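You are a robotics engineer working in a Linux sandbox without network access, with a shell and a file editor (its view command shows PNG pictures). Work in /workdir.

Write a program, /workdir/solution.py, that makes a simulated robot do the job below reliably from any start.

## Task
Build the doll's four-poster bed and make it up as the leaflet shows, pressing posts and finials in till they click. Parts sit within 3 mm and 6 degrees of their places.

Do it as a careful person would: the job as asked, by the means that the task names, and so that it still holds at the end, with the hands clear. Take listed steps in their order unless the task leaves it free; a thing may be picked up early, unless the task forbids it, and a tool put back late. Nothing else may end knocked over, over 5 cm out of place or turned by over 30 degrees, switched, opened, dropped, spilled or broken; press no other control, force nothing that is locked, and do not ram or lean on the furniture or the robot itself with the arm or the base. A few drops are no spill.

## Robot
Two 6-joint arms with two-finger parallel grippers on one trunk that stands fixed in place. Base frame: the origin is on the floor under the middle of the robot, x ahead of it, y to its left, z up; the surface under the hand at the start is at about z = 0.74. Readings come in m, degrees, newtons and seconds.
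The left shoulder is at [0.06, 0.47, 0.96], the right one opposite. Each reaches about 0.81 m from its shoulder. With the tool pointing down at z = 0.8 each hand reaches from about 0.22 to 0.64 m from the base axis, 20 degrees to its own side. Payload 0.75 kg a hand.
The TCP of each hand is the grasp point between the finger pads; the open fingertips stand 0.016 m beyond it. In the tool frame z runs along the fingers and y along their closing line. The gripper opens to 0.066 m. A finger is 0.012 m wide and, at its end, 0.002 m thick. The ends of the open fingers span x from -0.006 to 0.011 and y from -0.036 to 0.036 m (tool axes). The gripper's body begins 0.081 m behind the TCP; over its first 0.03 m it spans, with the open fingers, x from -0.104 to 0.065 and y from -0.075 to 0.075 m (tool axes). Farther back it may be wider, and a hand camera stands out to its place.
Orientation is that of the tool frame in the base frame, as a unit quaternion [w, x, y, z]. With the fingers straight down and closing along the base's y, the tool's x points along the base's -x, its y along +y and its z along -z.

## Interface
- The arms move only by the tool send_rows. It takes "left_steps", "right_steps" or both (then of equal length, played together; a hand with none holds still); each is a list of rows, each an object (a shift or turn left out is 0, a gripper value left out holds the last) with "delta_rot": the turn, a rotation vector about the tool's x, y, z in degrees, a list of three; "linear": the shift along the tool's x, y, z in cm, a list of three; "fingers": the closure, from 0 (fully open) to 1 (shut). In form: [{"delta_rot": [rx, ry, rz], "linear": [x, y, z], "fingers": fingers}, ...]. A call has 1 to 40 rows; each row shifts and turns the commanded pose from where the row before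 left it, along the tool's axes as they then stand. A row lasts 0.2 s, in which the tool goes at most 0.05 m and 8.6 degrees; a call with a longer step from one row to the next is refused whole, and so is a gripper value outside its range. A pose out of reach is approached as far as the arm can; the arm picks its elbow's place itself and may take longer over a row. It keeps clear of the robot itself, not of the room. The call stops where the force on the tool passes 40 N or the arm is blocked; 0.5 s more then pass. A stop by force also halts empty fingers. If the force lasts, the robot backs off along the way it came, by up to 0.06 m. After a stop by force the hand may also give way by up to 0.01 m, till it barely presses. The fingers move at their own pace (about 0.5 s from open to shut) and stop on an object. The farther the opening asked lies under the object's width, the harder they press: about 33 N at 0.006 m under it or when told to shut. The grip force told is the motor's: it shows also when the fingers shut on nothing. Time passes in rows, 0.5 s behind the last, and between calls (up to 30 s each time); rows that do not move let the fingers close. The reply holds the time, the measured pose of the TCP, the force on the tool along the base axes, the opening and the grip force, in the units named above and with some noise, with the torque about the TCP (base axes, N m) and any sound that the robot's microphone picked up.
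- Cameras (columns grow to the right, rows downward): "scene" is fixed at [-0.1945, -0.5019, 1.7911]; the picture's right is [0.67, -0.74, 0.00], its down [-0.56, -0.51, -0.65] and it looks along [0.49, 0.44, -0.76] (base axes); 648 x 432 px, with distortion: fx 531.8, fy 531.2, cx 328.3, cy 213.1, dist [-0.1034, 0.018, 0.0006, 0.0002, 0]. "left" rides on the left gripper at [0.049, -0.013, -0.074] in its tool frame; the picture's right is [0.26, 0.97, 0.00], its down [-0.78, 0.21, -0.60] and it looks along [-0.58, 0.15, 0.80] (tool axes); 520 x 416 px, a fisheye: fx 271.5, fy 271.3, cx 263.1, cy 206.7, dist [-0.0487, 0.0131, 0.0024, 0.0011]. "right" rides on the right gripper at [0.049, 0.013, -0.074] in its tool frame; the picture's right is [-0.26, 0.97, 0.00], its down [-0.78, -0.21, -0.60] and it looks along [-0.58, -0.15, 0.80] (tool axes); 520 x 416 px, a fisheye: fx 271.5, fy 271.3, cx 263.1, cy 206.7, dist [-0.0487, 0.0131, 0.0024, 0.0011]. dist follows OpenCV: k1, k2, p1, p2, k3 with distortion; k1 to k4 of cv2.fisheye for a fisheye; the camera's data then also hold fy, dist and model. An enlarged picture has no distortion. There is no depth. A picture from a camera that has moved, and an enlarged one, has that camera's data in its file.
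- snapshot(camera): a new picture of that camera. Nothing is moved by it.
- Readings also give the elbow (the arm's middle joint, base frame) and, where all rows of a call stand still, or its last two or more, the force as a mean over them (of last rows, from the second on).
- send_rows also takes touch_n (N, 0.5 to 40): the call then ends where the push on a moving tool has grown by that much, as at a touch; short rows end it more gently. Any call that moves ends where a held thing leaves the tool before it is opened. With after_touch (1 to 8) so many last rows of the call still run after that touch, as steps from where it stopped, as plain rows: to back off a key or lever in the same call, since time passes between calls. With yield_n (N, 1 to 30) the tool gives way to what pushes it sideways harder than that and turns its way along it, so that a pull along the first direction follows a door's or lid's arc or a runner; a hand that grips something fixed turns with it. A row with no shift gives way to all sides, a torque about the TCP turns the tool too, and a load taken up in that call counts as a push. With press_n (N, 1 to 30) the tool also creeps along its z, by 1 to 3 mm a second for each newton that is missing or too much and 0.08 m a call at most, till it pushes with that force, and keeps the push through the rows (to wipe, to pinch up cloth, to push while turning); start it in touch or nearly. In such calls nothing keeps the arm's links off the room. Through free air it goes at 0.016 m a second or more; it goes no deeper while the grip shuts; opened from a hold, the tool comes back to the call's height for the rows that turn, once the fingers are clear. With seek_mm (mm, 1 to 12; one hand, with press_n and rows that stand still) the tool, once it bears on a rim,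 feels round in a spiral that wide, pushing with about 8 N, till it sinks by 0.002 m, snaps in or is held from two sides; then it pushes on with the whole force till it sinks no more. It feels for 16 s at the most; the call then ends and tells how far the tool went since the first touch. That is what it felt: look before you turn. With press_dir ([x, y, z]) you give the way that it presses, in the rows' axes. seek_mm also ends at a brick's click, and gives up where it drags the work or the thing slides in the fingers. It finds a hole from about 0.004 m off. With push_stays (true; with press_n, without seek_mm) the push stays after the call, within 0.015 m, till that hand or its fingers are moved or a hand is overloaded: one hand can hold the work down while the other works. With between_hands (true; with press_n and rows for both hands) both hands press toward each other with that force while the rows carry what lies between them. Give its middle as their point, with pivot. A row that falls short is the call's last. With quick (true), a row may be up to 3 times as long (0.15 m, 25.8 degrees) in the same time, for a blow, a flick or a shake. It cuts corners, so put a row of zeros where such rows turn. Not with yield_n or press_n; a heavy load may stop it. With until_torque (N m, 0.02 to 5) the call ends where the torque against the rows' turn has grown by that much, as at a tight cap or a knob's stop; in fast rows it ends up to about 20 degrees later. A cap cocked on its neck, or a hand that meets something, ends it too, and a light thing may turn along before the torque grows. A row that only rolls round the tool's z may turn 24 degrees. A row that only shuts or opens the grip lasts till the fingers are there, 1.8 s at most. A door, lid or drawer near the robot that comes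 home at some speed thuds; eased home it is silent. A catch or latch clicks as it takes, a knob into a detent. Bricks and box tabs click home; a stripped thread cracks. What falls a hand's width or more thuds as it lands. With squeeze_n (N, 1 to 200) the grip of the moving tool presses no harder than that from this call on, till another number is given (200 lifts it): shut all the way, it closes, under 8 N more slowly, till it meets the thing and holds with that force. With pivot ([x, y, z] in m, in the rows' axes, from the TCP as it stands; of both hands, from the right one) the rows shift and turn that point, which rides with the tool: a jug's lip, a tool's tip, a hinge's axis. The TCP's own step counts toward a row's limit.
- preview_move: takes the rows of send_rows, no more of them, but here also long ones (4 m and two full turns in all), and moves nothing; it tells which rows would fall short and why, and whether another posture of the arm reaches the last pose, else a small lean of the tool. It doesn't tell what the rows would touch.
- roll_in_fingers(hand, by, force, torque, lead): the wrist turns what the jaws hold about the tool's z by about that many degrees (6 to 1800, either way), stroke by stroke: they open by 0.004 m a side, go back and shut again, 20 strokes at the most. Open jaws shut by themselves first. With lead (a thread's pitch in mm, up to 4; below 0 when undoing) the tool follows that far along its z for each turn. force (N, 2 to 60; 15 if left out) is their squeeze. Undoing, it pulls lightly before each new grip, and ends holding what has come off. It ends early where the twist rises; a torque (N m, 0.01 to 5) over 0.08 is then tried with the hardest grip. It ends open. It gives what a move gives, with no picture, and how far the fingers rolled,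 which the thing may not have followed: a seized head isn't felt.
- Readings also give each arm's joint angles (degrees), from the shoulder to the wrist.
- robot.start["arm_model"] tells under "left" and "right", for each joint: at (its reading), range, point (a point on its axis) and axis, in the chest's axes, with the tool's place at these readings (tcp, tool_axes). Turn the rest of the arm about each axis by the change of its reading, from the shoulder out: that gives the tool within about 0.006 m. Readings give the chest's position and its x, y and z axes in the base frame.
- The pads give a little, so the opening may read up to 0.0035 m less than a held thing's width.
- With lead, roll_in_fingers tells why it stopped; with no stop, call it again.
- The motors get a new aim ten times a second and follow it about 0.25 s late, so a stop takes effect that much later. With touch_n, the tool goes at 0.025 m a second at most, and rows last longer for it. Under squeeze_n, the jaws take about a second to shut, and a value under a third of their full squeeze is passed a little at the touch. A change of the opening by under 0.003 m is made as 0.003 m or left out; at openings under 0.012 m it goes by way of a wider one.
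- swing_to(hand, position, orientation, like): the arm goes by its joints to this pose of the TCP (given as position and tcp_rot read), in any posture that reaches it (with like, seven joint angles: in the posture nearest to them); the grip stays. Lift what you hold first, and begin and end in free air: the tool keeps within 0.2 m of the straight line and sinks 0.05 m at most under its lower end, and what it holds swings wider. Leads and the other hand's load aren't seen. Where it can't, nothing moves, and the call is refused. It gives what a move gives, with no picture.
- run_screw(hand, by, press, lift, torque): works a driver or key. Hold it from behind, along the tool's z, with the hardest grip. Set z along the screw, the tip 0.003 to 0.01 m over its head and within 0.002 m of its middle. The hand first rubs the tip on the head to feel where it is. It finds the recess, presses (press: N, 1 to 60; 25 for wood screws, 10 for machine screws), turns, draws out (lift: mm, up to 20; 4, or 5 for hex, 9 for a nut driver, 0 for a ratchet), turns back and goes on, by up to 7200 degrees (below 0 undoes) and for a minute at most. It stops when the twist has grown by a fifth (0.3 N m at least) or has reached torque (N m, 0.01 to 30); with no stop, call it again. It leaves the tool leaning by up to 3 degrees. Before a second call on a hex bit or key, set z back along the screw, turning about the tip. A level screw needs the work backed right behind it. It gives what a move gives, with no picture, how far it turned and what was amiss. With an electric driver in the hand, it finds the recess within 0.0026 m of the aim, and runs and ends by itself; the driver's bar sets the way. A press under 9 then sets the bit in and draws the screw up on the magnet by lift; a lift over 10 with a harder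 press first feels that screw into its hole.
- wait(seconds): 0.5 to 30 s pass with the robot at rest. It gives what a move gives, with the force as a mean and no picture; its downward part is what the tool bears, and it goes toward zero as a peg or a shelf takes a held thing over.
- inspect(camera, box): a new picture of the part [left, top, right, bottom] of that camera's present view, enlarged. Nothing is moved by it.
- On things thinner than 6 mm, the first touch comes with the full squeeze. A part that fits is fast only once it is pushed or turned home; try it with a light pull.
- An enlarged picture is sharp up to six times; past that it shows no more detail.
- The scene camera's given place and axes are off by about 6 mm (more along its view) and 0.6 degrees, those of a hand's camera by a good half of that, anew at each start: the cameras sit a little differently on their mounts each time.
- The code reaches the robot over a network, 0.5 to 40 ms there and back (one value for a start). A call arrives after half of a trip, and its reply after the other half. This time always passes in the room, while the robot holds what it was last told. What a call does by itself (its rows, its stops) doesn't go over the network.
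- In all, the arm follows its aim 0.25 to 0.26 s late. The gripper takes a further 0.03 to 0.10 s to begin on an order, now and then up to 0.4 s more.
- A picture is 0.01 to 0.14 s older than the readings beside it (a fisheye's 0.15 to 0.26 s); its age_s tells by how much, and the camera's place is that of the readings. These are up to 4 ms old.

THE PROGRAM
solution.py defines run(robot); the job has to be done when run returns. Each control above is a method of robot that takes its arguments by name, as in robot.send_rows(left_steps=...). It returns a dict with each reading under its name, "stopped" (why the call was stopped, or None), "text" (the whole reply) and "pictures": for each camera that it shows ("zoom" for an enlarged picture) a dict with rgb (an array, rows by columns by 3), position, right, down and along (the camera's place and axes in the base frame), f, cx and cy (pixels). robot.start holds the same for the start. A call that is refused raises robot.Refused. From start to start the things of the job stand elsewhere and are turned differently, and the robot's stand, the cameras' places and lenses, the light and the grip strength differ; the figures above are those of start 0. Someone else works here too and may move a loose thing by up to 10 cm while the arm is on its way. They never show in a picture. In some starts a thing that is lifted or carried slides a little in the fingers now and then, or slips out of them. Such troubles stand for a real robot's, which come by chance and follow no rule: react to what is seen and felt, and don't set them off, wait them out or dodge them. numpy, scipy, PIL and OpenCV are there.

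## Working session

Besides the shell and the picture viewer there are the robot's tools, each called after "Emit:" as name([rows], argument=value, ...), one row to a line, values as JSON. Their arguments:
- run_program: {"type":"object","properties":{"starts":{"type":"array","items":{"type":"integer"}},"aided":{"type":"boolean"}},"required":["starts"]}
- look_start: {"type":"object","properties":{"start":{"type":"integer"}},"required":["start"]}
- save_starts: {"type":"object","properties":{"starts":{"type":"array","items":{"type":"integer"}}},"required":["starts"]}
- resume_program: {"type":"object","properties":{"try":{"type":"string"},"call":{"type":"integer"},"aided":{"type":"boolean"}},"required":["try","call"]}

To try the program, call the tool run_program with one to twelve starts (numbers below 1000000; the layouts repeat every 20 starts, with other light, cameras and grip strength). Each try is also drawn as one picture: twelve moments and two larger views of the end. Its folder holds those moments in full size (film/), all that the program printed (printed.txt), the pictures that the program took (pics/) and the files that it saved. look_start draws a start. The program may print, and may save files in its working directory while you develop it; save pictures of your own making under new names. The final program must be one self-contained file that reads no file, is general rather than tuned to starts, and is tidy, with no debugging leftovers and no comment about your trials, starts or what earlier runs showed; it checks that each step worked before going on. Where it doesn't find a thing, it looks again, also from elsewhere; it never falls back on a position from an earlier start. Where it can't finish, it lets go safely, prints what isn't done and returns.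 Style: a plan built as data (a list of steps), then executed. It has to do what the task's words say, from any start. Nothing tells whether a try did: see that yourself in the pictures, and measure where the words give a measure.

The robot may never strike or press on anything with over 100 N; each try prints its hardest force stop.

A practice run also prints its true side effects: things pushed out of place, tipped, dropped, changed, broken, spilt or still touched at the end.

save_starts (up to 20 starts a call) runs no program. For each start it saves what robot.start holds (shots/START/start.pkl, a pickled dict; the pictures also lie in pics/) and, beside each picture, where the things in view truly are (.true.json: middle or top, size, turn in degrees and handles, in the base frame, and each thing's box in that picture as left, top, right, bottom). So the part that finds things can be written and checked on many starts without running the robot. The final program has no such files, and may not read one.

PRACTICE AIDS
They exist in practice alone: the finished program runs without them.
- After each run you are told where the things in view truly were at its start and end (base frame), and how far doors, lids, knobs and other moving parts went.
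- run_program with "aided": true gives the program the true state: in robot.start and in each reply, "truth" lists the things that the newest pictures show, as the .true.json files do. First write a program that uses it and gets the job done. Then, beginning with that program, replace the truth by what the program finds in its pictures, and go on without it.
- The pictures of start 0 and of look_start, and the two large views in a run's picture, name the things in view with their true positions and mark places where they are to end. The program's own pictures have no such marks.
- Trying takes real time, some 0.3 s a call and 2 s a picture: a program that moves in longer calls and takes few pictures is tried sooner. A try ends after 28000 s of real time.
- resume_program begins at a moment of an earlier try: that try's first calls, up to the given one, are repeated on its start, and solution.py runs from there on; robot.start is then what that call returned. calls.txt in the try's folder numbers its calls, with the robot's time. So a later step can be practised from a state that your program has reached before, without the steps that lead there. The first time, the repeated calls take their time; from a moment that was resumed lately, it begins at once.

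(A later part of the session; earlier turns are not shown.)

Emit:
run_program(starts=[20,24,26,30,33,54], aided=true)

```text
start 20: the program ran to its end; ended at 506 s after 290 calls; force stops 0; side effects: none; picture: runs/030_start20/film.png
truly, at the start (base frame, m): linen trundle middle [0.392, 0.094, 0.758], turned 71.0 degrees; headboard middle [0.39, 0.255, 0.777], turned -90.0 degrees; footboard middle [0.39, -0.115, 0.766], turned -90.0 degrees; striped mattress middle [0.555, 0.458, 0.758], turned -99.0 degrees; patchwork quilt middle [0.657, 0.339, 0.753], turned 158.0 degrees; bed pillow middle [0.427, 0.258, 0.755], turned -12.0 degrees; canopy frame middle [0.487, -0.133, 0.757], turned -105.0 degrees; bed post middle [0.595, -0.095, 0.808], turned -90.0 degrees; bed post middle [0.595, -0.153, 0.808], turned -90.0 degrees; bed post middle [0.595, -0.211, 0.808], turned -90.0 degrees; bed post middle [0.595, -0.269, 0.808], turned -90.0 degrees; brass finial middle [0.332, 0.303, 0.748], turned -167.0 degrees; brass finial middle [0.467, 0.417, 0.755], turned -20.0 degrees; brass finial middle [0.456, -0.021, 0.755], turned 33.0 degrees; brass finial middle [0.309, -0.235, 0.746], turned 125.0 degrees; grey project board middle [0.5, 0.07, 0.751], turned -90.0 degrees
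truly, at the end (base frame, m): linen trundle middle [0.563, 0.07, 0.776], turned -90.0 degrees; headboard middle [0.575, 0.14, 0.815], turned -180.0 degrees; footboard middle [0.575, 0.001, 0.804], turned -180.0 degrees; striped mattress middle [0.575, 0.07, 0.797], turned 90.0 degrees; patchwork quilt middle [0.657, 0.339, 0.753], turned 158.0 degrees; bed pillow middle [0.427, 0.258, 0.755], turned -12.0 degrees; canopy frame middle [0.487, -0.133, 0.757], turned -105.0 degrees; bed post middle [0.595, -0.095, 0.808], turned -90.0 degrees; bed post middle [0.595, -0.153, 0.808], turned -90.0 degrees; bed post middle [0.595, -0.211, 0.808], turned -90.0 degrees; bed post middle [0.595, -0.269, 0.808], turned -90.0 degrees; brass finial middle [0.332, 0.303, 0.748], turned -165.0 degrees; brass finial middle [0.467, 0.417, 0.755], turned -20.0 degrees; brass finial middle [0.456, -0.021, 0.755], turned 33.0 degrees; brass finial middle [0.309, -0.235, 0.746], turned 125.0 degrees
rue [ 75 -68  59] -90 0) bed@[54.1 -0.2 25. ] yaw0.1 tilt0.0 (true [54  0 25] 0 0)
[194 308] brought [ 0.  -0.1  1.8] [-0.04 -0.05  0.02] [-2.5 -3.9  3.3]
[200 313] check 0.83 0.90 0.50 footboard@[ 74.5 -68.2  55.6] yaw-90.0 tilt0.5 (true [ 75 -69  55] -90 0) bed@[54.1  0.  25. ] yaw0.0 tilt0.0 (true [54  0 25] 0 0)
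DUMP 03_footboard call 200
real 988 cpu 72
[206 325] examined 0.68 mattress@[ 54.3 388.2   9.2] yaw170.4 tilt0.5 (true [ 55 388   9] -9 0)
[206 325] plan left 2.76 True 40 40
[210 334] seen 0.79 mattress@[ 54.2 388.6   9.6] yaw170.3 tilt1.1 (true [ 55 388   9] -9 0)
[213 337] seen 0.95 mattress@[ 54.1 388.5   9.7] yaw170.5 tilt0.9 (true [ 55 388   9] -9 0)
[216 341] gripped 0.5mm 56.1mm 56.0mm
[219 344] in hand 0.64 mattress@[ 53.4 388.5  33.2] yaw170.0 tilt2.5 (true [ 54 388  33] -10 0) bed@[54.1 -0.  25. ] yaw0.0 tilt0.0 (true [54  0 25] 0 0)
[227 372] in hand 0.51 mattress@[74.9  0.1 73.6] yaw-0.1 tilt3.1 (true [75  0 72] 180 4) bed@[54.2 -0.  25. ] yaw-0.0 tilt0.0 (true [54  0 25] 0 0)
[235 381] align 0.52 [1.  0.3 0.5] [ 0.17  0.86 -0.08] changed [0.8 0.  0.1] [0.11 0.16 0.11] mattress@[75.6  0.3 61.5] yaw-0.1 tilt3.1 (true [76  0 60] 180 4) bed@[54.2  0.1 25. ] yaw-0.0 tilt0.0 (true [54  0 25] 0 0)
[241 390] brought [-0.2  0.8  1.7] [0.01 0.13 0.08] [ 0.8 -0.8  0.9]
[246 394] check 0.70 2.70 2.30 mattress@[74.8  0.5 50.6] yaw0.1 tilt2.3 (true [75  0 48] 180 0) bed@[54.2  0.1 25. ] yaw-0.0 tilt0.0 (true [54  0 25] 0 0)
Trouble: the mattress does not sit right.
[252 405] examined 0.50 mattress@[74.4  0.9 50.5] yaw0.9 tilt3.2 (true [75  0 48] 180 0)
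Trouble: no grip brings the mattress to its place.
[258 415] examined 0.68 mattress@[74.7  0.3 49.9] yaw1.3 tilt1.5 (true [75  0 48] 180 0)
Trouble: no grip brings the mattress to its place.
[264 432] examined 0.74 mattress@[74.1  1.6 50.3] yaw0.1 tilt0.1 (true [75  0 48] 180 0)
Trouble: no grip brings the mattress to its place.
[270 445] examined 0.82 mattress@[73.   2.8 50. ] yaw1.4 tilt0.3 (true [75  0 48] 180 0)
Trouble: no grip brings the mattress to its place.
[276 463] examined 0.95 mattress@[74.5  0.8 49.3] yaw0.8 tilt0.6 (true [75  0 48] 180 0)
Trouble: no grip brings the mattress to its place.
[282 477] examined 0.80 mattress@[74.7  0.4 49.4] yaw0.8 tilt0.3 (true [75  0 48] 180 0)
Trouble: no grip brings the mattress to its place.
[288 494] examined 0.72 mattress@[75.  -0.3 50. ] yaw0.6 tilt2.1 (true [75  0 48] 180 0)
Trouble: no grip brings the mattress to its place.
FAILED 4 mattress

start 24: the program ran to its end; ended at 212 s after 108 calls; force stops 0; side effects: none; picture: runs/030_start24/film.png
truly, at the start (base frame, m): linen trundle middle [0.403, 0.048, 0.758], turned -170.0 degrees; headboard middle [0.39, 0.205, 0.777], turned -90.0 degrees; footboard middle [0.39, -0.165, 0.766], turned -90.0 degrees; striped mattress middle [0.47, 0.225, 0.758], turned -90.0 degrees; patchwork quilt middle [0.663, 0.311, 0.753], turned 14.0 degrees; bed pillow middle [0.338, 0.256, 0.755], turned -111.0 degrees; canopy frame middle [0.49, -0.21, 0.757], turned -90.0 degrees; bed post middle [0.595, -0.145, 0.808], turned -90.0 degrees; bed post middle [0.595, -0.203, 0.808], turned -90.0 degrees; bed post middle [0.595, -0.261, 0.808], turned -90.0 degrees; bed post middle [0.595, -0.319, 0.808], turned -90.0 degrees; brass finial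 middle [0.415, 0.403, 0.755], turned 115.0 degrees; brass finial middle [0.535, 0.343, 0.755], turned 0.0 degrees; brass finial middle [0.377, -0.118, 0.755], turned -149.0 degrees; brass finial middle [0.409, -0.248, 0.755], turned -103.0 degrees; grey project board middle [0.5, 0.02, 0.751], turned -90.0 degrees
truly, at the end (base frame, m): linen trundle middle [0.4, 0.061, 0.758], turned -170.0 degrees; headboard middle [0.39, 0.205, 0.777], turned -90.0 degrees; footboard middle [0.39, -0.165, 0.766], turned -90.0 degrees; striped mattress middle [0.47, 0.225, 0.758], turned -90.0 degrees; patchwork quilt middle [0.663, 0.311, 0.753], turned 14.0 degrees; bed pillow middle [0.338, 0.256, 0.755], turned -111.0 degrees; canopy frame middle [0.49, -0.21, 0.757], turned -90.0 degrees; bed post middle [0.595, -0.145, 0.808], turned -90.0 degrees; bed post middle [0.595, -0.203, 0.808], turned -90.0 degrees; bed post middle [0.595, -0.261, 0.808], turned -90.0 degrees; bed post middle [0.595, -0.319, 0.808], turned -90.0 degrees; brass finial middle [0.416, 0.404, 0.755], turned 53.0 degrees; brass finial middle [0.535, 0.342, 0.755], turned -78.0 degrees; brass finial middle [0.379, -0.121, 0.755], turned -68.0 degrees; brass finial middle [0.412, -0.25, 0.755], turned -35.0 degrees
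DUMP survey call 36
[36 82] surveyed 0.96 trundle@[-96.5  26.3   8.7] yaw-79.8 tilt0.0
[36 82] surveyed 0.91 canopy@[ -10.2 -230.2    8.5] yaw-0.0 tilt0.1
[36 82] surveyed 0.89 quilt@[164.7 290.6   0.9] yaw103.8 tilt11.2
[36 82] surveyed 0.87 mattress@[-29.9 205.4   9. ] yaw-1.0 tilt0.0
[36 82] surveyed 0.71 pillow@[-161.6  235.9    2.3] yaw150.9 tilt23.4
[36 82] surveyed 1.21 finial@[ -90.9 -268.2    6. ] yaw-107.9 tilt90.0
[36 82] surveyed 1.13 finial@[-84.6 383.    6. ] yaw147.0 tilt90.0
[36 82] surveyed 1.05 finial@[ 34.5 323.8   6. ] yaw-5.4 tilt90.0
[36 82] surveyed 1.21 finial@[-123.3 -138.2    6. ] yaw34.0 tilt90.0
[42 91] examined 0.71 trundle@[-97.5  28.5   9.1] yaw-79.6 tilt0.5 (true [-97  28   9] -80 0)
[42 91] plan left 2.59 True 31 30
[46 98] seen 0.84 trundle@[-97.3  28.8   8.8] yaw-79.6 tilt0.6 (true [-97  28   9] -80 0)
[49 101] seen 0.79 trundle@[-97.3  29.2   8.9] yaw-79.5 tilt0.5 (true [-97  28   9] -80 0)
[51 104] gripped 0.2mm 7.8mm 10.0mm
[54 107] in hand 0.78 trundle@[-97.7  30.4  33.1] yaw-78.7 tilt0.8 (true [-98  29  33] -80 0) bed@[53.9  0.1 25. ] yaw0.0 tilt0.0
  [55 110.0] stopped in row 4 (left hand): the held thing left the tool; the commanded pose is now the measured one
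Trouble: the trundle has slipped out of the fingers.
[62 118] examined 0.28 trundle@[-98.   30.8   9.2] yaw-79.4 tilt0.2 (true [-100   41    9] -80 0)
[70 131] examined 0.72 trundle@[-100.1   41.     9.1] yaw-79.5 tilt0.4 (true [-100   41    9] -80 0)
Trouble: no grip brings the trundle to its place.
[76 143] examined 0.61 trundle@[-100.1   40.9    8.7] yaw-79.5 tilt0.6 (true [-100   41    9] -80 0)
Trouble: no grip brings the trundle to its place.
[82 156] examined 0.47 trundle@[-100.    41.3    9.1] yaw-79.7 tilt0.9 (true [-100   41    9] -80 0)
Trouble: no grip brings the trundle to its place.
[88 168] examined 0.61 trundle@[-99.9  41.2   9. ] yaw-79.3 tilt0.8 (true [-100   41    9] -80 0)
Trouble: no grip brings the trundle to its place.
[94 180] examined 0.61 trundle@[-100.2   40.9    8.7] yaw-79.4 tilt0.6 (true [-100   41    9] -80 0)
Trouble: no grip brings the trundle to its place.
[100 192] examined 0.60 trundle@[-99.7  41.    8.9] yaw-79.5 tilt0.5 (true [-100   41    9] -80 0)
Trouble: no grip brings the trundle to its place.
[106 204] examined 0.65 trundle@[-99.9  41.4   9. ] yaw-79.5 tilt0.4 (true [-100   41    9] -80 0)
Trouble: no grip brings the trundle to its place.
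FAILED 1 trundle

start 26: the program ran to its end; ended at 471 s after 264 calls; force stops 0; side effects: none; picture: runs/030_start26/film.png
truly, at the start (base frame, m): linen trundle middle [0.376, 0.11, 0.758], turned -94.0 degrees; headboard middle [0.39, 0.205, 0.777], turned -90.0 degrees; footboard middle [0.39, -0.165, 0.766], turned -90.0 degrees; striped mattress middle [0.47, 0.225, 0.758], turned -90.0 degrees; patchwork quilt middle [0.623, 0.2, 0.753], turned 77.0 degrees; bed pillow middle [0.506, 0.389, 0.755], turned 66.0 degrees; canopy frame middle [0.508, -0.222, 0.757], turned -70.0 degrees; bed post middle [0.595, -0.145, 0.808], turned -90.0 degrees; bed post middle [0.595, -0.203, 0.808], turned -90.0 degrees; bed post middle [0.595, -0.261, 0.808], turned -90.0 degrees; bed post middle [0.595, -0.319, 0.808], turned -90.0 degrees; brass finial middle [0.622, 0.35, 0.755], turned 12.0 degrees; brass finial middle [0.601, 0.398, 0.755], turned 120.0 degrees; brass finial middle [0.391, 0.002, 0.755], turned 140.0 degrees; grey project board middle [0.5, 0.02, 0.751], turned -90.0 degrees; bed frame middle [0.554, 0.02, 0.774], turned -90.0 degrees
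truly, at the end (base frame, m): linen trundle middle [0.563, 0.02, 0.776], turned -90.0 degrees; headboard middle [0.575, 0.088, 0.815], turned -180.0 degrees; footboard middle [0.575, -0.048, 0.804], turned -180.0 degrees; striped mattress middle [0.576, 0.022, 0.797], turned -90.0 degrees; patchwork quilt middle [0.623, 0.2, 0.753], turned 77.0 degrees; bed pillow middle [0.506, 0.389, 0.755], turned 66.0 degrees; canopy frame middle [0.508, -0.222, 0.757], turned -70.0 degrees; bed post middle [0.595, -0.145, 0.808], turned -90.0 degrees; bed post middle [0.595, -0.203, 0.808], turned -90.0 degrees; bed post middle [0.595, -0.261, 0.808], turned -90.0 degrees; bed post middle [0.595, -0.319, 0.808], turned -90.0 degrees; brass finial middle [0.622, 0.352, 0.755], turned 102.0 degrees; brass finial middle [0.394, 0.005, 0.755], turned 51.0 degrees; brass finial middle [0.629, -0.32, 0.755], turned -9.0 degrees
60.6] yaw90.0 tilt0.2 (true [ 75 -68  60] -90 0) bed@[53.8  0.4 25. ] yaw0.1 tilt0.0 (true [54  0 25] 0 0)
[168 281] brought [ 0.5 -0.2  2.4] [ 0.08 -0.19 -0.08] [-1.4 -1.8  2.7]
[174 286] check 0.81 0.60 0.10 footboard@[ 75.  -67.6  55.5] yaw90.0 tilt0.0 (true [ 75 -68  55] -90 0) bed@[54.1  0.6 25. ] yaw0.1 tilt0.0 (true [54  0 25] 0 0)
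DUMP 03_footboard call 174
real 951 cpu 66
[180 297] examined 0.61 mattress@[-31.1 203.7   9. ] yaw-0.0 tilt0.3 (true [-30 205   9] 0 0)
[180 297] plan left 3.78 True 40 40
[184 311] seen 0.87 mattress@[-30.8 204.1   9.1] yaw-0.1 tilt0.7 (true [-30 205   9] 0 0)
[187 314] seen 0.89 mattress@[-30.8 204.    9.2] yaw-0.2 tilt0.5 (true [-30 205   9] 0 0)
[189 317] gripped 0.6mm 56.3mm 56.0mm
[192 320] in hand 0.89 mattress@[-30.6 204.2  34. ] yaw0.1 tilt0.8 (true [-30 205  34] 0 0) bed@[54.1  0.5 25. ] yaw0.1 tilt0.0 (true [54  0 25] 0 0)
[199 341] in hand 0.59 mattress@[71.1 -2.2 80.9] yaw-0.6 tilt12.1 (true [72 -2 80] -1 12) bed@[54.1  0.4 25. ] yaw0.1 tilt0.0 (true [54  0 25] 0 0)
[208 351] align 0.57 [ 1.   0.4 -0.3] [0.49 0.1  0.24] changed [ 0.6 -0.2  0.2] [-0.02  0.17  0.03] mattress@[73.7  0.7 64.4] yaw0.3 tilt11.9 (true [74  1 63] 0 12) bed@[54.1  0.3 25. ] yaw0.1 tilt0.0 (true [54  0 25] 0 0)
[215 361] brought [1.6 1.5 2. ] [-0.1  -0.05  0.26] [ 1.7 -0.9  0.8]
[220 365] check 0.72 2.50 1.60 mattress@[75.5  1.8 50. ] yaw0.2 tilt1.6 (true [76  2 48] 0 0) bed@[54.2  0.3 25. ] yaw0.1 tilt0.0 (true [54  0 25] 0 0)
Trouble: the mattress does not sit right.
[226 376] examined 0.56 mattress@[75.9  1.8 50. ] yaw1.4 tilt1.4 (true [76  2 48] 0 0)
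Trouble: no grip brings the mattress to its place.
[232 385] examined 0.48 mattress@[75.2  1.8 50. ] yaw1.1 tilt1.9 (true [76  2 48] 0 0)
Trouble: no grip brings the mattress to its place.
[238 402] examined 0.74 mattress@[75.3  3.5 49.8] yaw0.2 tilt1.1 (true [76  2 48] 0 0)
Trouble: no grip brings the mattress to its place.
[244 417] examined 0.80 mattress@[74.5  5.2 50.2] yaw1.3 tilt0.5 (true [76  2 48] 0 0)
Trouble: no grip brings the mattress to its place.
[250 431] examined 0.68 mattress@[75.8  2.4 49.8] yaw0.9 tilt0.6 (true [76  2 48] 0 0)
Trouble: no grip brings the mattress to its place.
[256 447] examined 0.78 mattress@[75.8  2.2 49.5] yaw0.8 tilt0.3 (true [76  2 48] 0 0)
Trouble: no grip brings the mattress to its place.
[262 459] examined 0.56 mattress@[75.7  1.9 49.5] yaw0.9 tilt0.6 (true [76  2 48] 0 0)
Trouble: no grip brings the mattress to its place.
FAILED 4 mattress

start 30: the program ran to its end; ended at 713 s after 414 calls; force stops 0; side effects: none; picture: runs/030_start30/film.png
truly, at the start (base frame, m): linen trundle middle [0.406, -0.102, 0.758], turned 180.0 degrees; headboard middle [0.39, 0.155, 0.777], turned -90.0 degrees; footboard middle [0.39, -0.215, 0.766], turned -90.0 degrees; striped mattress middle [0.395, 0.014, 0.758], turned 30.0 degrees; patchwork quilt middle [0.457, 0.26, 0.753], turned 92.0 degrees; bed pillow middle [0.333, 0.18, 0.753], turned 112.0 degrees; canopy frame middle [0.463, -0.352, 0.757], turned -85.0 degrees; bed post middle [0.595, -0.195, 0.808], turned -90.0 degrees; bed post middle [0.595, -0.253, 0.808], turned -90.0 degrees; bed post middle [0.595, -0.311, 0.808], turned -90.0 degrees; bed post middle [0.595, -0.369, 0.808], turned -90.0 degrees; brass finial middle [0.352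, 0.223, 0.755], turned 31.0 degrees; brass finial middle [0.394, 0.094, 0.755], turned -45.0 degrees; brass finial middle [0.328, -0.433, 0.746], turned 85.0 degrees; grey project board middle [0.5, -0.03, 0.751], turned -90.0 degrees; bed frame middle [0.554, -0.03, 0.774], turned -90.0 degrees
truly, at the end (base frame, m): linen trundle middle [0.563, -0.03, 0.776], turned -90.0 degrees; headboard middle [0.575, 0.038, 0.815], turned 0.0 degrees; footboard middle [0.575, -0.098, 0.804], turned 0.0 degrees; striped mattress middle [0.574, -0.03, 0.797], turned 90.0 degrees; patchwork quilt middle [0.457, 0.26, 0.753], turned 92.0 degrees; bed pillow middle [0.576, 0.012, 0.812], turned -91.0 degrees; canopy frame middle [0.463, -0.352, 0.757], turned -85.0 degrees; bed post middle [0.595, -0.195, 0.808], turned -90.0 degrees; bed post middle [0.595, -0.253, 0.808], turned -90.0 degrees; bed post middle [0.595, -0.311, 0.808], turned -90.0 degrees; bed post middle [0.595, -0.369, 0.808], turned -90.0 degrees; brass finial middle [0.352, 0.222, 0.755], turned -58.0 degrees; brass finial middle [0.397, 0.097, 0.755], turned 45.0 degrees; brass finial middle [0.599, -0.159, 0.755], turned -69.0 degrees; brass finial middle [0.328, -0.433, 0.746], turned 85.0 degrees
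.3 tilt16.3 (true [69  0 64] 180 18) bed@[53.4  0.1 25. ] yaw0.4 tilt0.0 (true [53  0 25] 0 0)
[323 518] brought [ 0.2 -0.8  1.1] [-0.07 -0.11  0.12] [-4.9 -3.9  0.3]
[328 522] check 0.63 1.10 0.50 mattress@[75.2  0.6 48.8] yaw-0.0 tilt0.3 (true [75  0 48] 180 0) bed@[53.4  0.2 25. ] yaw0.3 tilt0.0 (true [53  0 25] 0 0)
DUMP 04_mattress call 328
real 1717 cpu 113
[334 536] examined 0.43 pillow@[-167.3  210.9    4.2] yaw28.1 tilt20.6 (true [-167  210    4] 202 21)
[334 536] plan left 3.27 True 19 28
[338 545] seen 0.75 pillow@[-166.7  210.6    4.1] yaw-154.1 tilt21.0 (true [-167  210    4] 202 21)
[341 548] seen 0.66 pillow@[-166.7  210.7    4.1] yaw-154.2 tilt21.0 (true [-167  210    4] 202 21)
[343 551] gripped 0.9mm 42.9mm 44.0mm
[346 553] in hand 0.70 pillow@[-165.7  210.9   29.5] yaw-155.0 tilt20.8 (true [-166  210   29] 202 21) bed@[53.4  0.2 25. ] yaw0.3 tilt0.0 (true [53  0 25] 0 0)
[353 576] in hand 0.65 pillow@[73.9 47.5 90.6] yaw0.6 tilt19.6 (true [74 47 91] 1 19) bed@[53.4  0.3 25. ] yaw0.2 tilt0.0 (true [53  0 25] 0 0)
[362 585] align 0.48 [-0.   0.7 -2.5] [ 0.76 -0.14  0.37] changed [-0.1  0.2 -0.1] [0.09 0.01 0.18] pillow@[70.8 45.  71.7] yaw0.3 tilt20.2 (true [71 45 72] 0 20) bed@[53.3  0.1 25. ] yaw0.2 tilt0.0 (true [53  0 25] 0 0)
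[365 591] brought [ 0.8 -1.1  2.6] [-0.32 -0.04 -0.16] [ 0.2 -0.5  0.3]
[370 595] check 0.65 2.80 1.20 pillow@[75.7 42.4 63.2] yaw-0.8 tilt0.7 (true [76 42 63] -1 0) bed@[53.3  0.4 25. ] yaw0.1 tilt0.0 (true [53  0 25] 0 0)
Trouble: the pillow does not sit right.
[376 606] examined 0.61 pillow@[75.6 40.6 62.7] yaw-0.4 tilt2.0 (true [76 42 63] -1 0)
Trouble: no grip brings the pillow to its place.
[382 622] examined 0.55 pillow@[74.9 41.7 62.9] yaw-1.3 tilt3.3 (true [76 42 63] -1 0)
Trouble: no grip brings the pillow to its place.
[388 636] examined 0.60 pillow@[75.5 42.3 63.5] yaw-1.3 tilt3.9 (true [76 42 63] -1 0)
Trouble: no grip brings the pillow to its place.
[394 650] examined 0.58 pillow@[75.7 42.  63.9] yaw-1.2 tilt3.6 (true [76 42 63] -1 0)
Trouble: no grip brings the pillow to its place.
[400 667] examined 0.88 pillow@[74.9 41.2 64.4] yaw-0.7 tilt2.3 (true [76 42 63] -1 0)
Trouble: no grip brings the pillow to its place.
[406 683] examined 0.62 pillow@[74.9 41.4 64.5] yaw-0.7 tilt1.8 (true [76 42 63] -1 0)
Trouble: no grip brings the pillow to its place.
[412 698] examined 0.83 pillow@[75.3 42.  63.4] yaw-1.6 tilt2.5 (true [76 42 63] -1 0)
Trouble: no grip brings the pillow to its place.
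FAILED 5 pillow

start 33: the program ran to its end; ended at 550 s after 325 calls; force stops 0; side effects: none; picture: runs/030_start33/film.png
truly, at the start (base frame, m): linen trundle middle [0.461, -0.057, 0.758], turned -80.0 degrees; headboard middle [0.44, 0.105, 0.777], turned -90.0 degrees; footboard middle [0.44, -0.265, 0.766], turned -90.0 degrees; striped mattress middle [0.52, 0.125, 0.758], turned -90.0 degrees; patchwork quilt middle [0.642, 0.293, 0.753], turned -116.0 degrees; bed pillow middle [0.517, 0.247, 0.755], turned 80.0 degrees; canopy frame middle [0.54, -0.31, 0.757], turned -90.0 degrees; bed post middle [0.645, -0.245, 0.808], turned -90.0 degrees; bed post middle [0.645, -0.303, 0.808], turned -90.0 degrees; bed post middle [0.645, -0.361, 0.808], turned -90.0 degrees; bed post middle [0.645, -0.419, 0.808], turned -90.0 degrees; brass finial middle [0.578, 0.269, 0.755], turned 38.0 degrees; brass finial middle [0.587, 0.182, 0.755], turned -89.0 degrees; brass finial middle [0.46, -0.135, 0.755], turned -7.0 degrees; brass finial middle [0.476, -0.403, 0.755], turned 38.0 degrees; grey project board middle [0.55, -0.08, 0.751], turned -90.0 degrees
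truly, at the end (base frame, m): linen trundle middle [0.614, -0.08, 0.776], turned -90.0 degrees; headboard middle [0.626, -0.012, 0.815], turned -180.0 degrees; footboard middle [0.625, -0.148, 0.804], turned 0.0 degrees; striped mattress middle [0.626, -0.081, 0.797], turned -90.0 degrees; patchwork quilt middle [0.642, 0.293, 0.753], turned -116.0 degrees; bed pillow middle [0.517, 0.247, 0.755], turned 80.0 degrees; canopy frame middle [0.54, -0.31, 0.757], turned -90.0 degrees; bed post middle [0.645, -0.245, 0.808], turned -90.0 degrees; bed post middle [0.645, -0.303, 0.808], turned -90.0 degrees; bed post middle [0.645, -0.361, 0.808], turned -90.0 degrees; bed post middle [0.645, -0.419, 0.808], turned -90.0 degrees; brass finial middle [0.578, 0.268, 0.755], turned -52.0 degrees; brass finial middle [0.588, 0.182, 0.755], turned 0.0 degrees; brass finial middle [0.459, -0.139, 0.755], turned -97.0 degrees; brass finial middle [0.478, -0.406, 0.755], turned -52.0 degrees
05   9] 0 0)
[226 350] gripped 0.9mm 55.9mm 56.0mm
[229 353] in hand 0.77 mattress@[-32.4 205.4  33.4] yaw-0.5 tilt1.6 (true [-33 205  33] 0 0) bed@[54.3 -0.  25. ] yaw0.1 tilt0.0 (true [54  0 25] 0 0)
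[232 358] in hand 0.67 mattress@[-82.1  38.7  25.9] yaw0.2 tilt0.7 (true [-82  38  25] 0 1) bed@[54.3 -0.  25. ] yaw0.1 tilt0.0
[233 361] brought [1.  2.1 1.4] [-0.11  0.35  0.25] [-4.   3.2  4.6]
[241 376] examined 0.48 mattress@[-79.7  40.9  10.2] yaw0.2 tilt1.2 (true [-79  41   9] 0 0)
[241 376] plan right 4.83 True 20 25
[247 400] seen 0.86 mattress@[-79.2  40.9  10.7] yaw0.2 tilt1.0 (true [-79  41   9] 0 0)
[250 403] seen 0.70 mattress@[-79.2  40.9  10.7] yaw0.2 tilt1.0 (true [-79  41   9] 0 0)
[252 406] gripped 0.9mm 55.6mm 56.0mm
[255 408] in hand 0.86 mattress@[-77.7  41.7  34.8] yaw0.5 tilt0.1 (true [-77  42  33] 1 0) bed@[54.  0. 25.] yaw0.1 tilt0.0
[261 421] in hand 0.62 mattress@[70.4  2.  81.2] yaw0.2 tilt20.6 (true [71  1 80] 0 20) bed@[54.2  0.3 25. ] yaw-0.0 tilt0.0 (true [54  0 25] 0 0)
[270 430] align 0.63 [-0.2 -0.1 -1.7] [ 0.61 -0.37 -0.09] changed [ 0.1 -0.1  0.1] [ 0.34 -0.18  0.04] mattress@[70.1  0.2 66.3] yaw-0.3 tilt20.4 (true [71 -1 65] 0 19) bed@[54.1  0.4 25. ] yaw0.0 tilt0.0 (true [54  0 25] 0 0)
[276 439] brought [ 0.4 -0.2  1.4] [ 0.2  -0.12 -0.03] [-3.4 -2.6  0.2]
[281 444] check 0.62 2.40 1.90 mattress@[75.5 -0.4 50.3] yaw0.1 tilt1.9 (true [76 -1 48] 0 0) bed@[54.   0.2 25. ] yaw-0.0 tilt0.0 (true [54  0 25] 0 0)
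Trouble: the mattress does not sit right.
[287 455] examined 0.71 mattress@[75.  -1.4 49.7] yaw-0.6 tilt0.3 (true [76 -1 48] 0 0)
Trouble: no grip brings the mattress to its place.
[293 463] examined 0.51 mattress@[75.1 -0.9 49.3] yaw-1.7 tilt0.6 (true [76 -1 48] 0 0)
Trouble: no grip brings the mattress to its place.
[299 475] examined 0.59 mattress@[75.4 -0.9 48.7] yaw-0.2 tilt2.5 (true [76 -1 48] 0 0)
Trouble: no grip brings the mattress to its place.
[305 491] examined 0.59 mattress@[74.9 -0.9 48.8] yaw-0.1 tilt1.5 (true [76 -1 48] 0 0)
Trouble: no grip brings the mattress to its place.
[311 504] examined 0.86 mattress@[76.3 -0.9 48. ] yaw1.6 tilt2.2 (true [76 -1 48] 0 0)
Trouble: no grip brings the mattress to its place.
[317 521] examined 0.76 mattress@[77.3 -0.3 48.1] yaw0.3 tilt0.9 (true [76 -1 48] 0 0)
Trouble: no grip brings the mattress to its place.
[323 538] examined 0.47 mattress@[78.6  0.3 48.2] yaw-0.3 tilt0.0 (true [76 -1 48] 0 0)
Trouble: no grip brings the mattress to its place.
FAILED 4 mattress

start 54: the program ran to its end; ended at 612 s after 391 calls; force stops 0; side effects: none; picture: runs/030_start54/film.png
truly, at the start (base frame, m): linen trundle middle [0.383, 0.022, 0.758], turned 150.0 degrees; headboard middle [0.39, 0.255, 0.777], turned -90.0 degrees; footboard middle [0.39, -0.115, 0.766], turned -90.0 degrees; striped mattress middle [0.498, 0.459, 0.758], turned -176.0 degrees; patchwork quilt middle [0.567, 0.328, 0.753], turned 26.0 degrees; bed pillow middle [0.596, 0.431, 0.755], turned -137.0 degrees; canopy frame middle [0.521, -0.333, 0.754], turned -94.0 degrees; bed post middle [0.595, -0.095, 0.808], turned -90.0 degrees; bed post middle [0.595, -0.153, 0.808], turned -90.0 degrees; bed post middle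 [0.595, -0.211, 0.808], turned -90.0 degrees; bed post middle [0.595, -0.269, 0.808], turned -90.0 degrees; brass finial middle [0.414, 0.319, 0.755], turned 72.0 degrees; brass finial middle [0.42, 0.248, 0.755], turned -108.0 degrees; brass finial middle [0.643, -0.174, 0.755], turned 123.0 degrees; brass finial middle [0.355, -0.229, 0.755], turned -109.0 degrees; grey project board middle [0.5, 0.07, 0.751], turned -90.0 degrees
truly, at the end (base frame, m): linen trundle middle [0.564, 0.07, 0.776], turned -90.0 degrees; headboard middle [0.575, 0.137, 0.815], turned 180.0 degrees; footboard middle [0.575, 0.002, 0.804], turned 180.0 degrees; striped mattress middle [0.493, 0.455, 0.758], turned -176.0 degrees; patchwork quilt middle [0.567, 0.328, 0.753], turned 26.0 degrees; bed pillow middle [0.596, 0.431, 0.755], turned -137.0 degrees; canopy frame middle [0.521, -0.334, 0.754], turned -94.0 degrees; bed post middle [0.595, -0.095, 0.808], turned -90.0 degrees; bed post middle [0.595, -0.153, 0.808], turned -90.0 degrees; bed post middle [0.595, -0.211, 0.808], turned -90.0 degrees; bed post middle [0.595, -0.269, 0.808], turned -90.0 degrees; brass finial middle [0.415, 0.319, 0.755], turned 17.0 degrees; brass finial middle [0.423, 0.246, 0.755], turned -33.0 degrees; brass finial middle [0.358, -0.231, 0.755], turned -35.0 degrees

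[302 432] align 0.79 [0.2 0.2 1.2] [-0.5   0.45 -0.74] changed [0.2 0.  0.1] [0.01 0.3  0.06] footboard@[ 74.7 -68.1  69.4] yaw89.1 tilt0.7 (true [ 75 -68  69] 269 1) bed@[53.6 -0.4 25. ] yaw-0.1 tilt0.0 (true [54  0 25] 0 0)
[308 440] settled 0.6mm [-0.1  0.5  1.2] [-0.36  0.32 -0.36]
[309 441] brought [1.5 2.5 6.3] [ 0.22 -0.43  0.04] [2.9 4.3 1.1]
[310 442] brought [-0.2  1.4  0.1] [ 0.15 -0.09  0.11] [ 5.9  4.5 -1.1]
[316 448] settled 1.0mm [ 0.3 -0.2  3.6] [-0.48  0.37 -0.69]
[317 450] brought [0.7 0.3 0.8] [ 0.01 -0.05 -0.07] [ 4.3  5.  -1.8]
[320 450] entered? 0.80 [ 0.3 -0.  -5.2] [-0.11 -0.47  0.02] footboard@[ 74.7 -68.5  61. ] yaw89.8 tilt0.5 (true [ 74 -68  61] 270 0) bed@[53.8 -0.4 25. ] yaw-0.2 tilt0.0 (true [54  0 25] 0 0)
[321 454] brought [0.  0.3 1.8] [ 0.05 -0.07  0.06] [-4.3 -5.5  1.6]
[327 458] check 0.81 0.70 0.20 footboard@[ 74.3 -68.4  55.6] yaw89.6 tilt0.1 (true [ 75 -68  55] 270 0) bed@[53.7 -0.5 25. ] yaw-0.2 tilt0.0 (true [54  0 25] 0 0)
DUMP 03_footboard call 327
real 1527 cpu 104
[333 473] examined 0.65 mattress@[ -2.5 396.5   5.4] yaw94.0 tilt21.0 (true [ -2 389   9] -86 0)
[333 473] plan left 3.03 True 33 30
[337 485] seen 0.33 mattress@[ -2.4 397.    5.1] yaw-86.1 tilt21.0 (true [ -2 389   9] -86 0)
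[340 488] seen 0.42 mattress@[ -2.5 397.    5. ] yaw-86.1 tilt21.0 (true [ -2 389   9] -86 0)
[345 498] gripped 2.8mm 53.3mm 56.0mm
Trouble: the mattress has slipped out of the fingers.
[353 513] examined 0.61 mattress@[ -3.6 396.2   5.2] yaw-86.1 tilt25.6 (true [ -7 385   9] -86 0)
Trouble: no grip brings the mattress to its place.
[359 526] examined 0.56 mattress@[ -5.5 397.7   3.2] yaw-86.2 tilt24.1 (true [ -7 385   9] -86 0)
Trouble: no grip brings the mattress to its place.
[365 541] examined 0.47 mattress@[ -5.3 400.2   2.7] yaw-85.5 tilt25.0 (true [ -7 385   9] -86 0)
Trouble: no grip brings the mattress to its place.
[371 557] examined 0.58 mattress@[ -4.8 400.5   2. ] yaw-86.1 tilt17.8 (true [ -7 385   9] -86 0)
Trouble: no grip brings the mattress to its place.
[377 570] examined 0.59 mattress@[ -3.9 399.3   1.2] yaw-86.2 tilt22.4 (true [ -7 385   9] -86 0)
Trouble: no grip brings the mattress to its place.
[383 583] examined 0.45 mattress@[ -3.4 397.8   0.6] yaw-85.7 tilt22.0 (true [ -7 385   9] -86 0)
Trouble: no grip brings the mattress to its place.
[389 597] examined 0.45 mattress@[ -4.  398.2   0.8] yaw-85.8 tilt22.2 (true [ -7 385   9] -86 0)
Trouble: no grip brings the mattress to its place.
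FAILED 4 mattress
```

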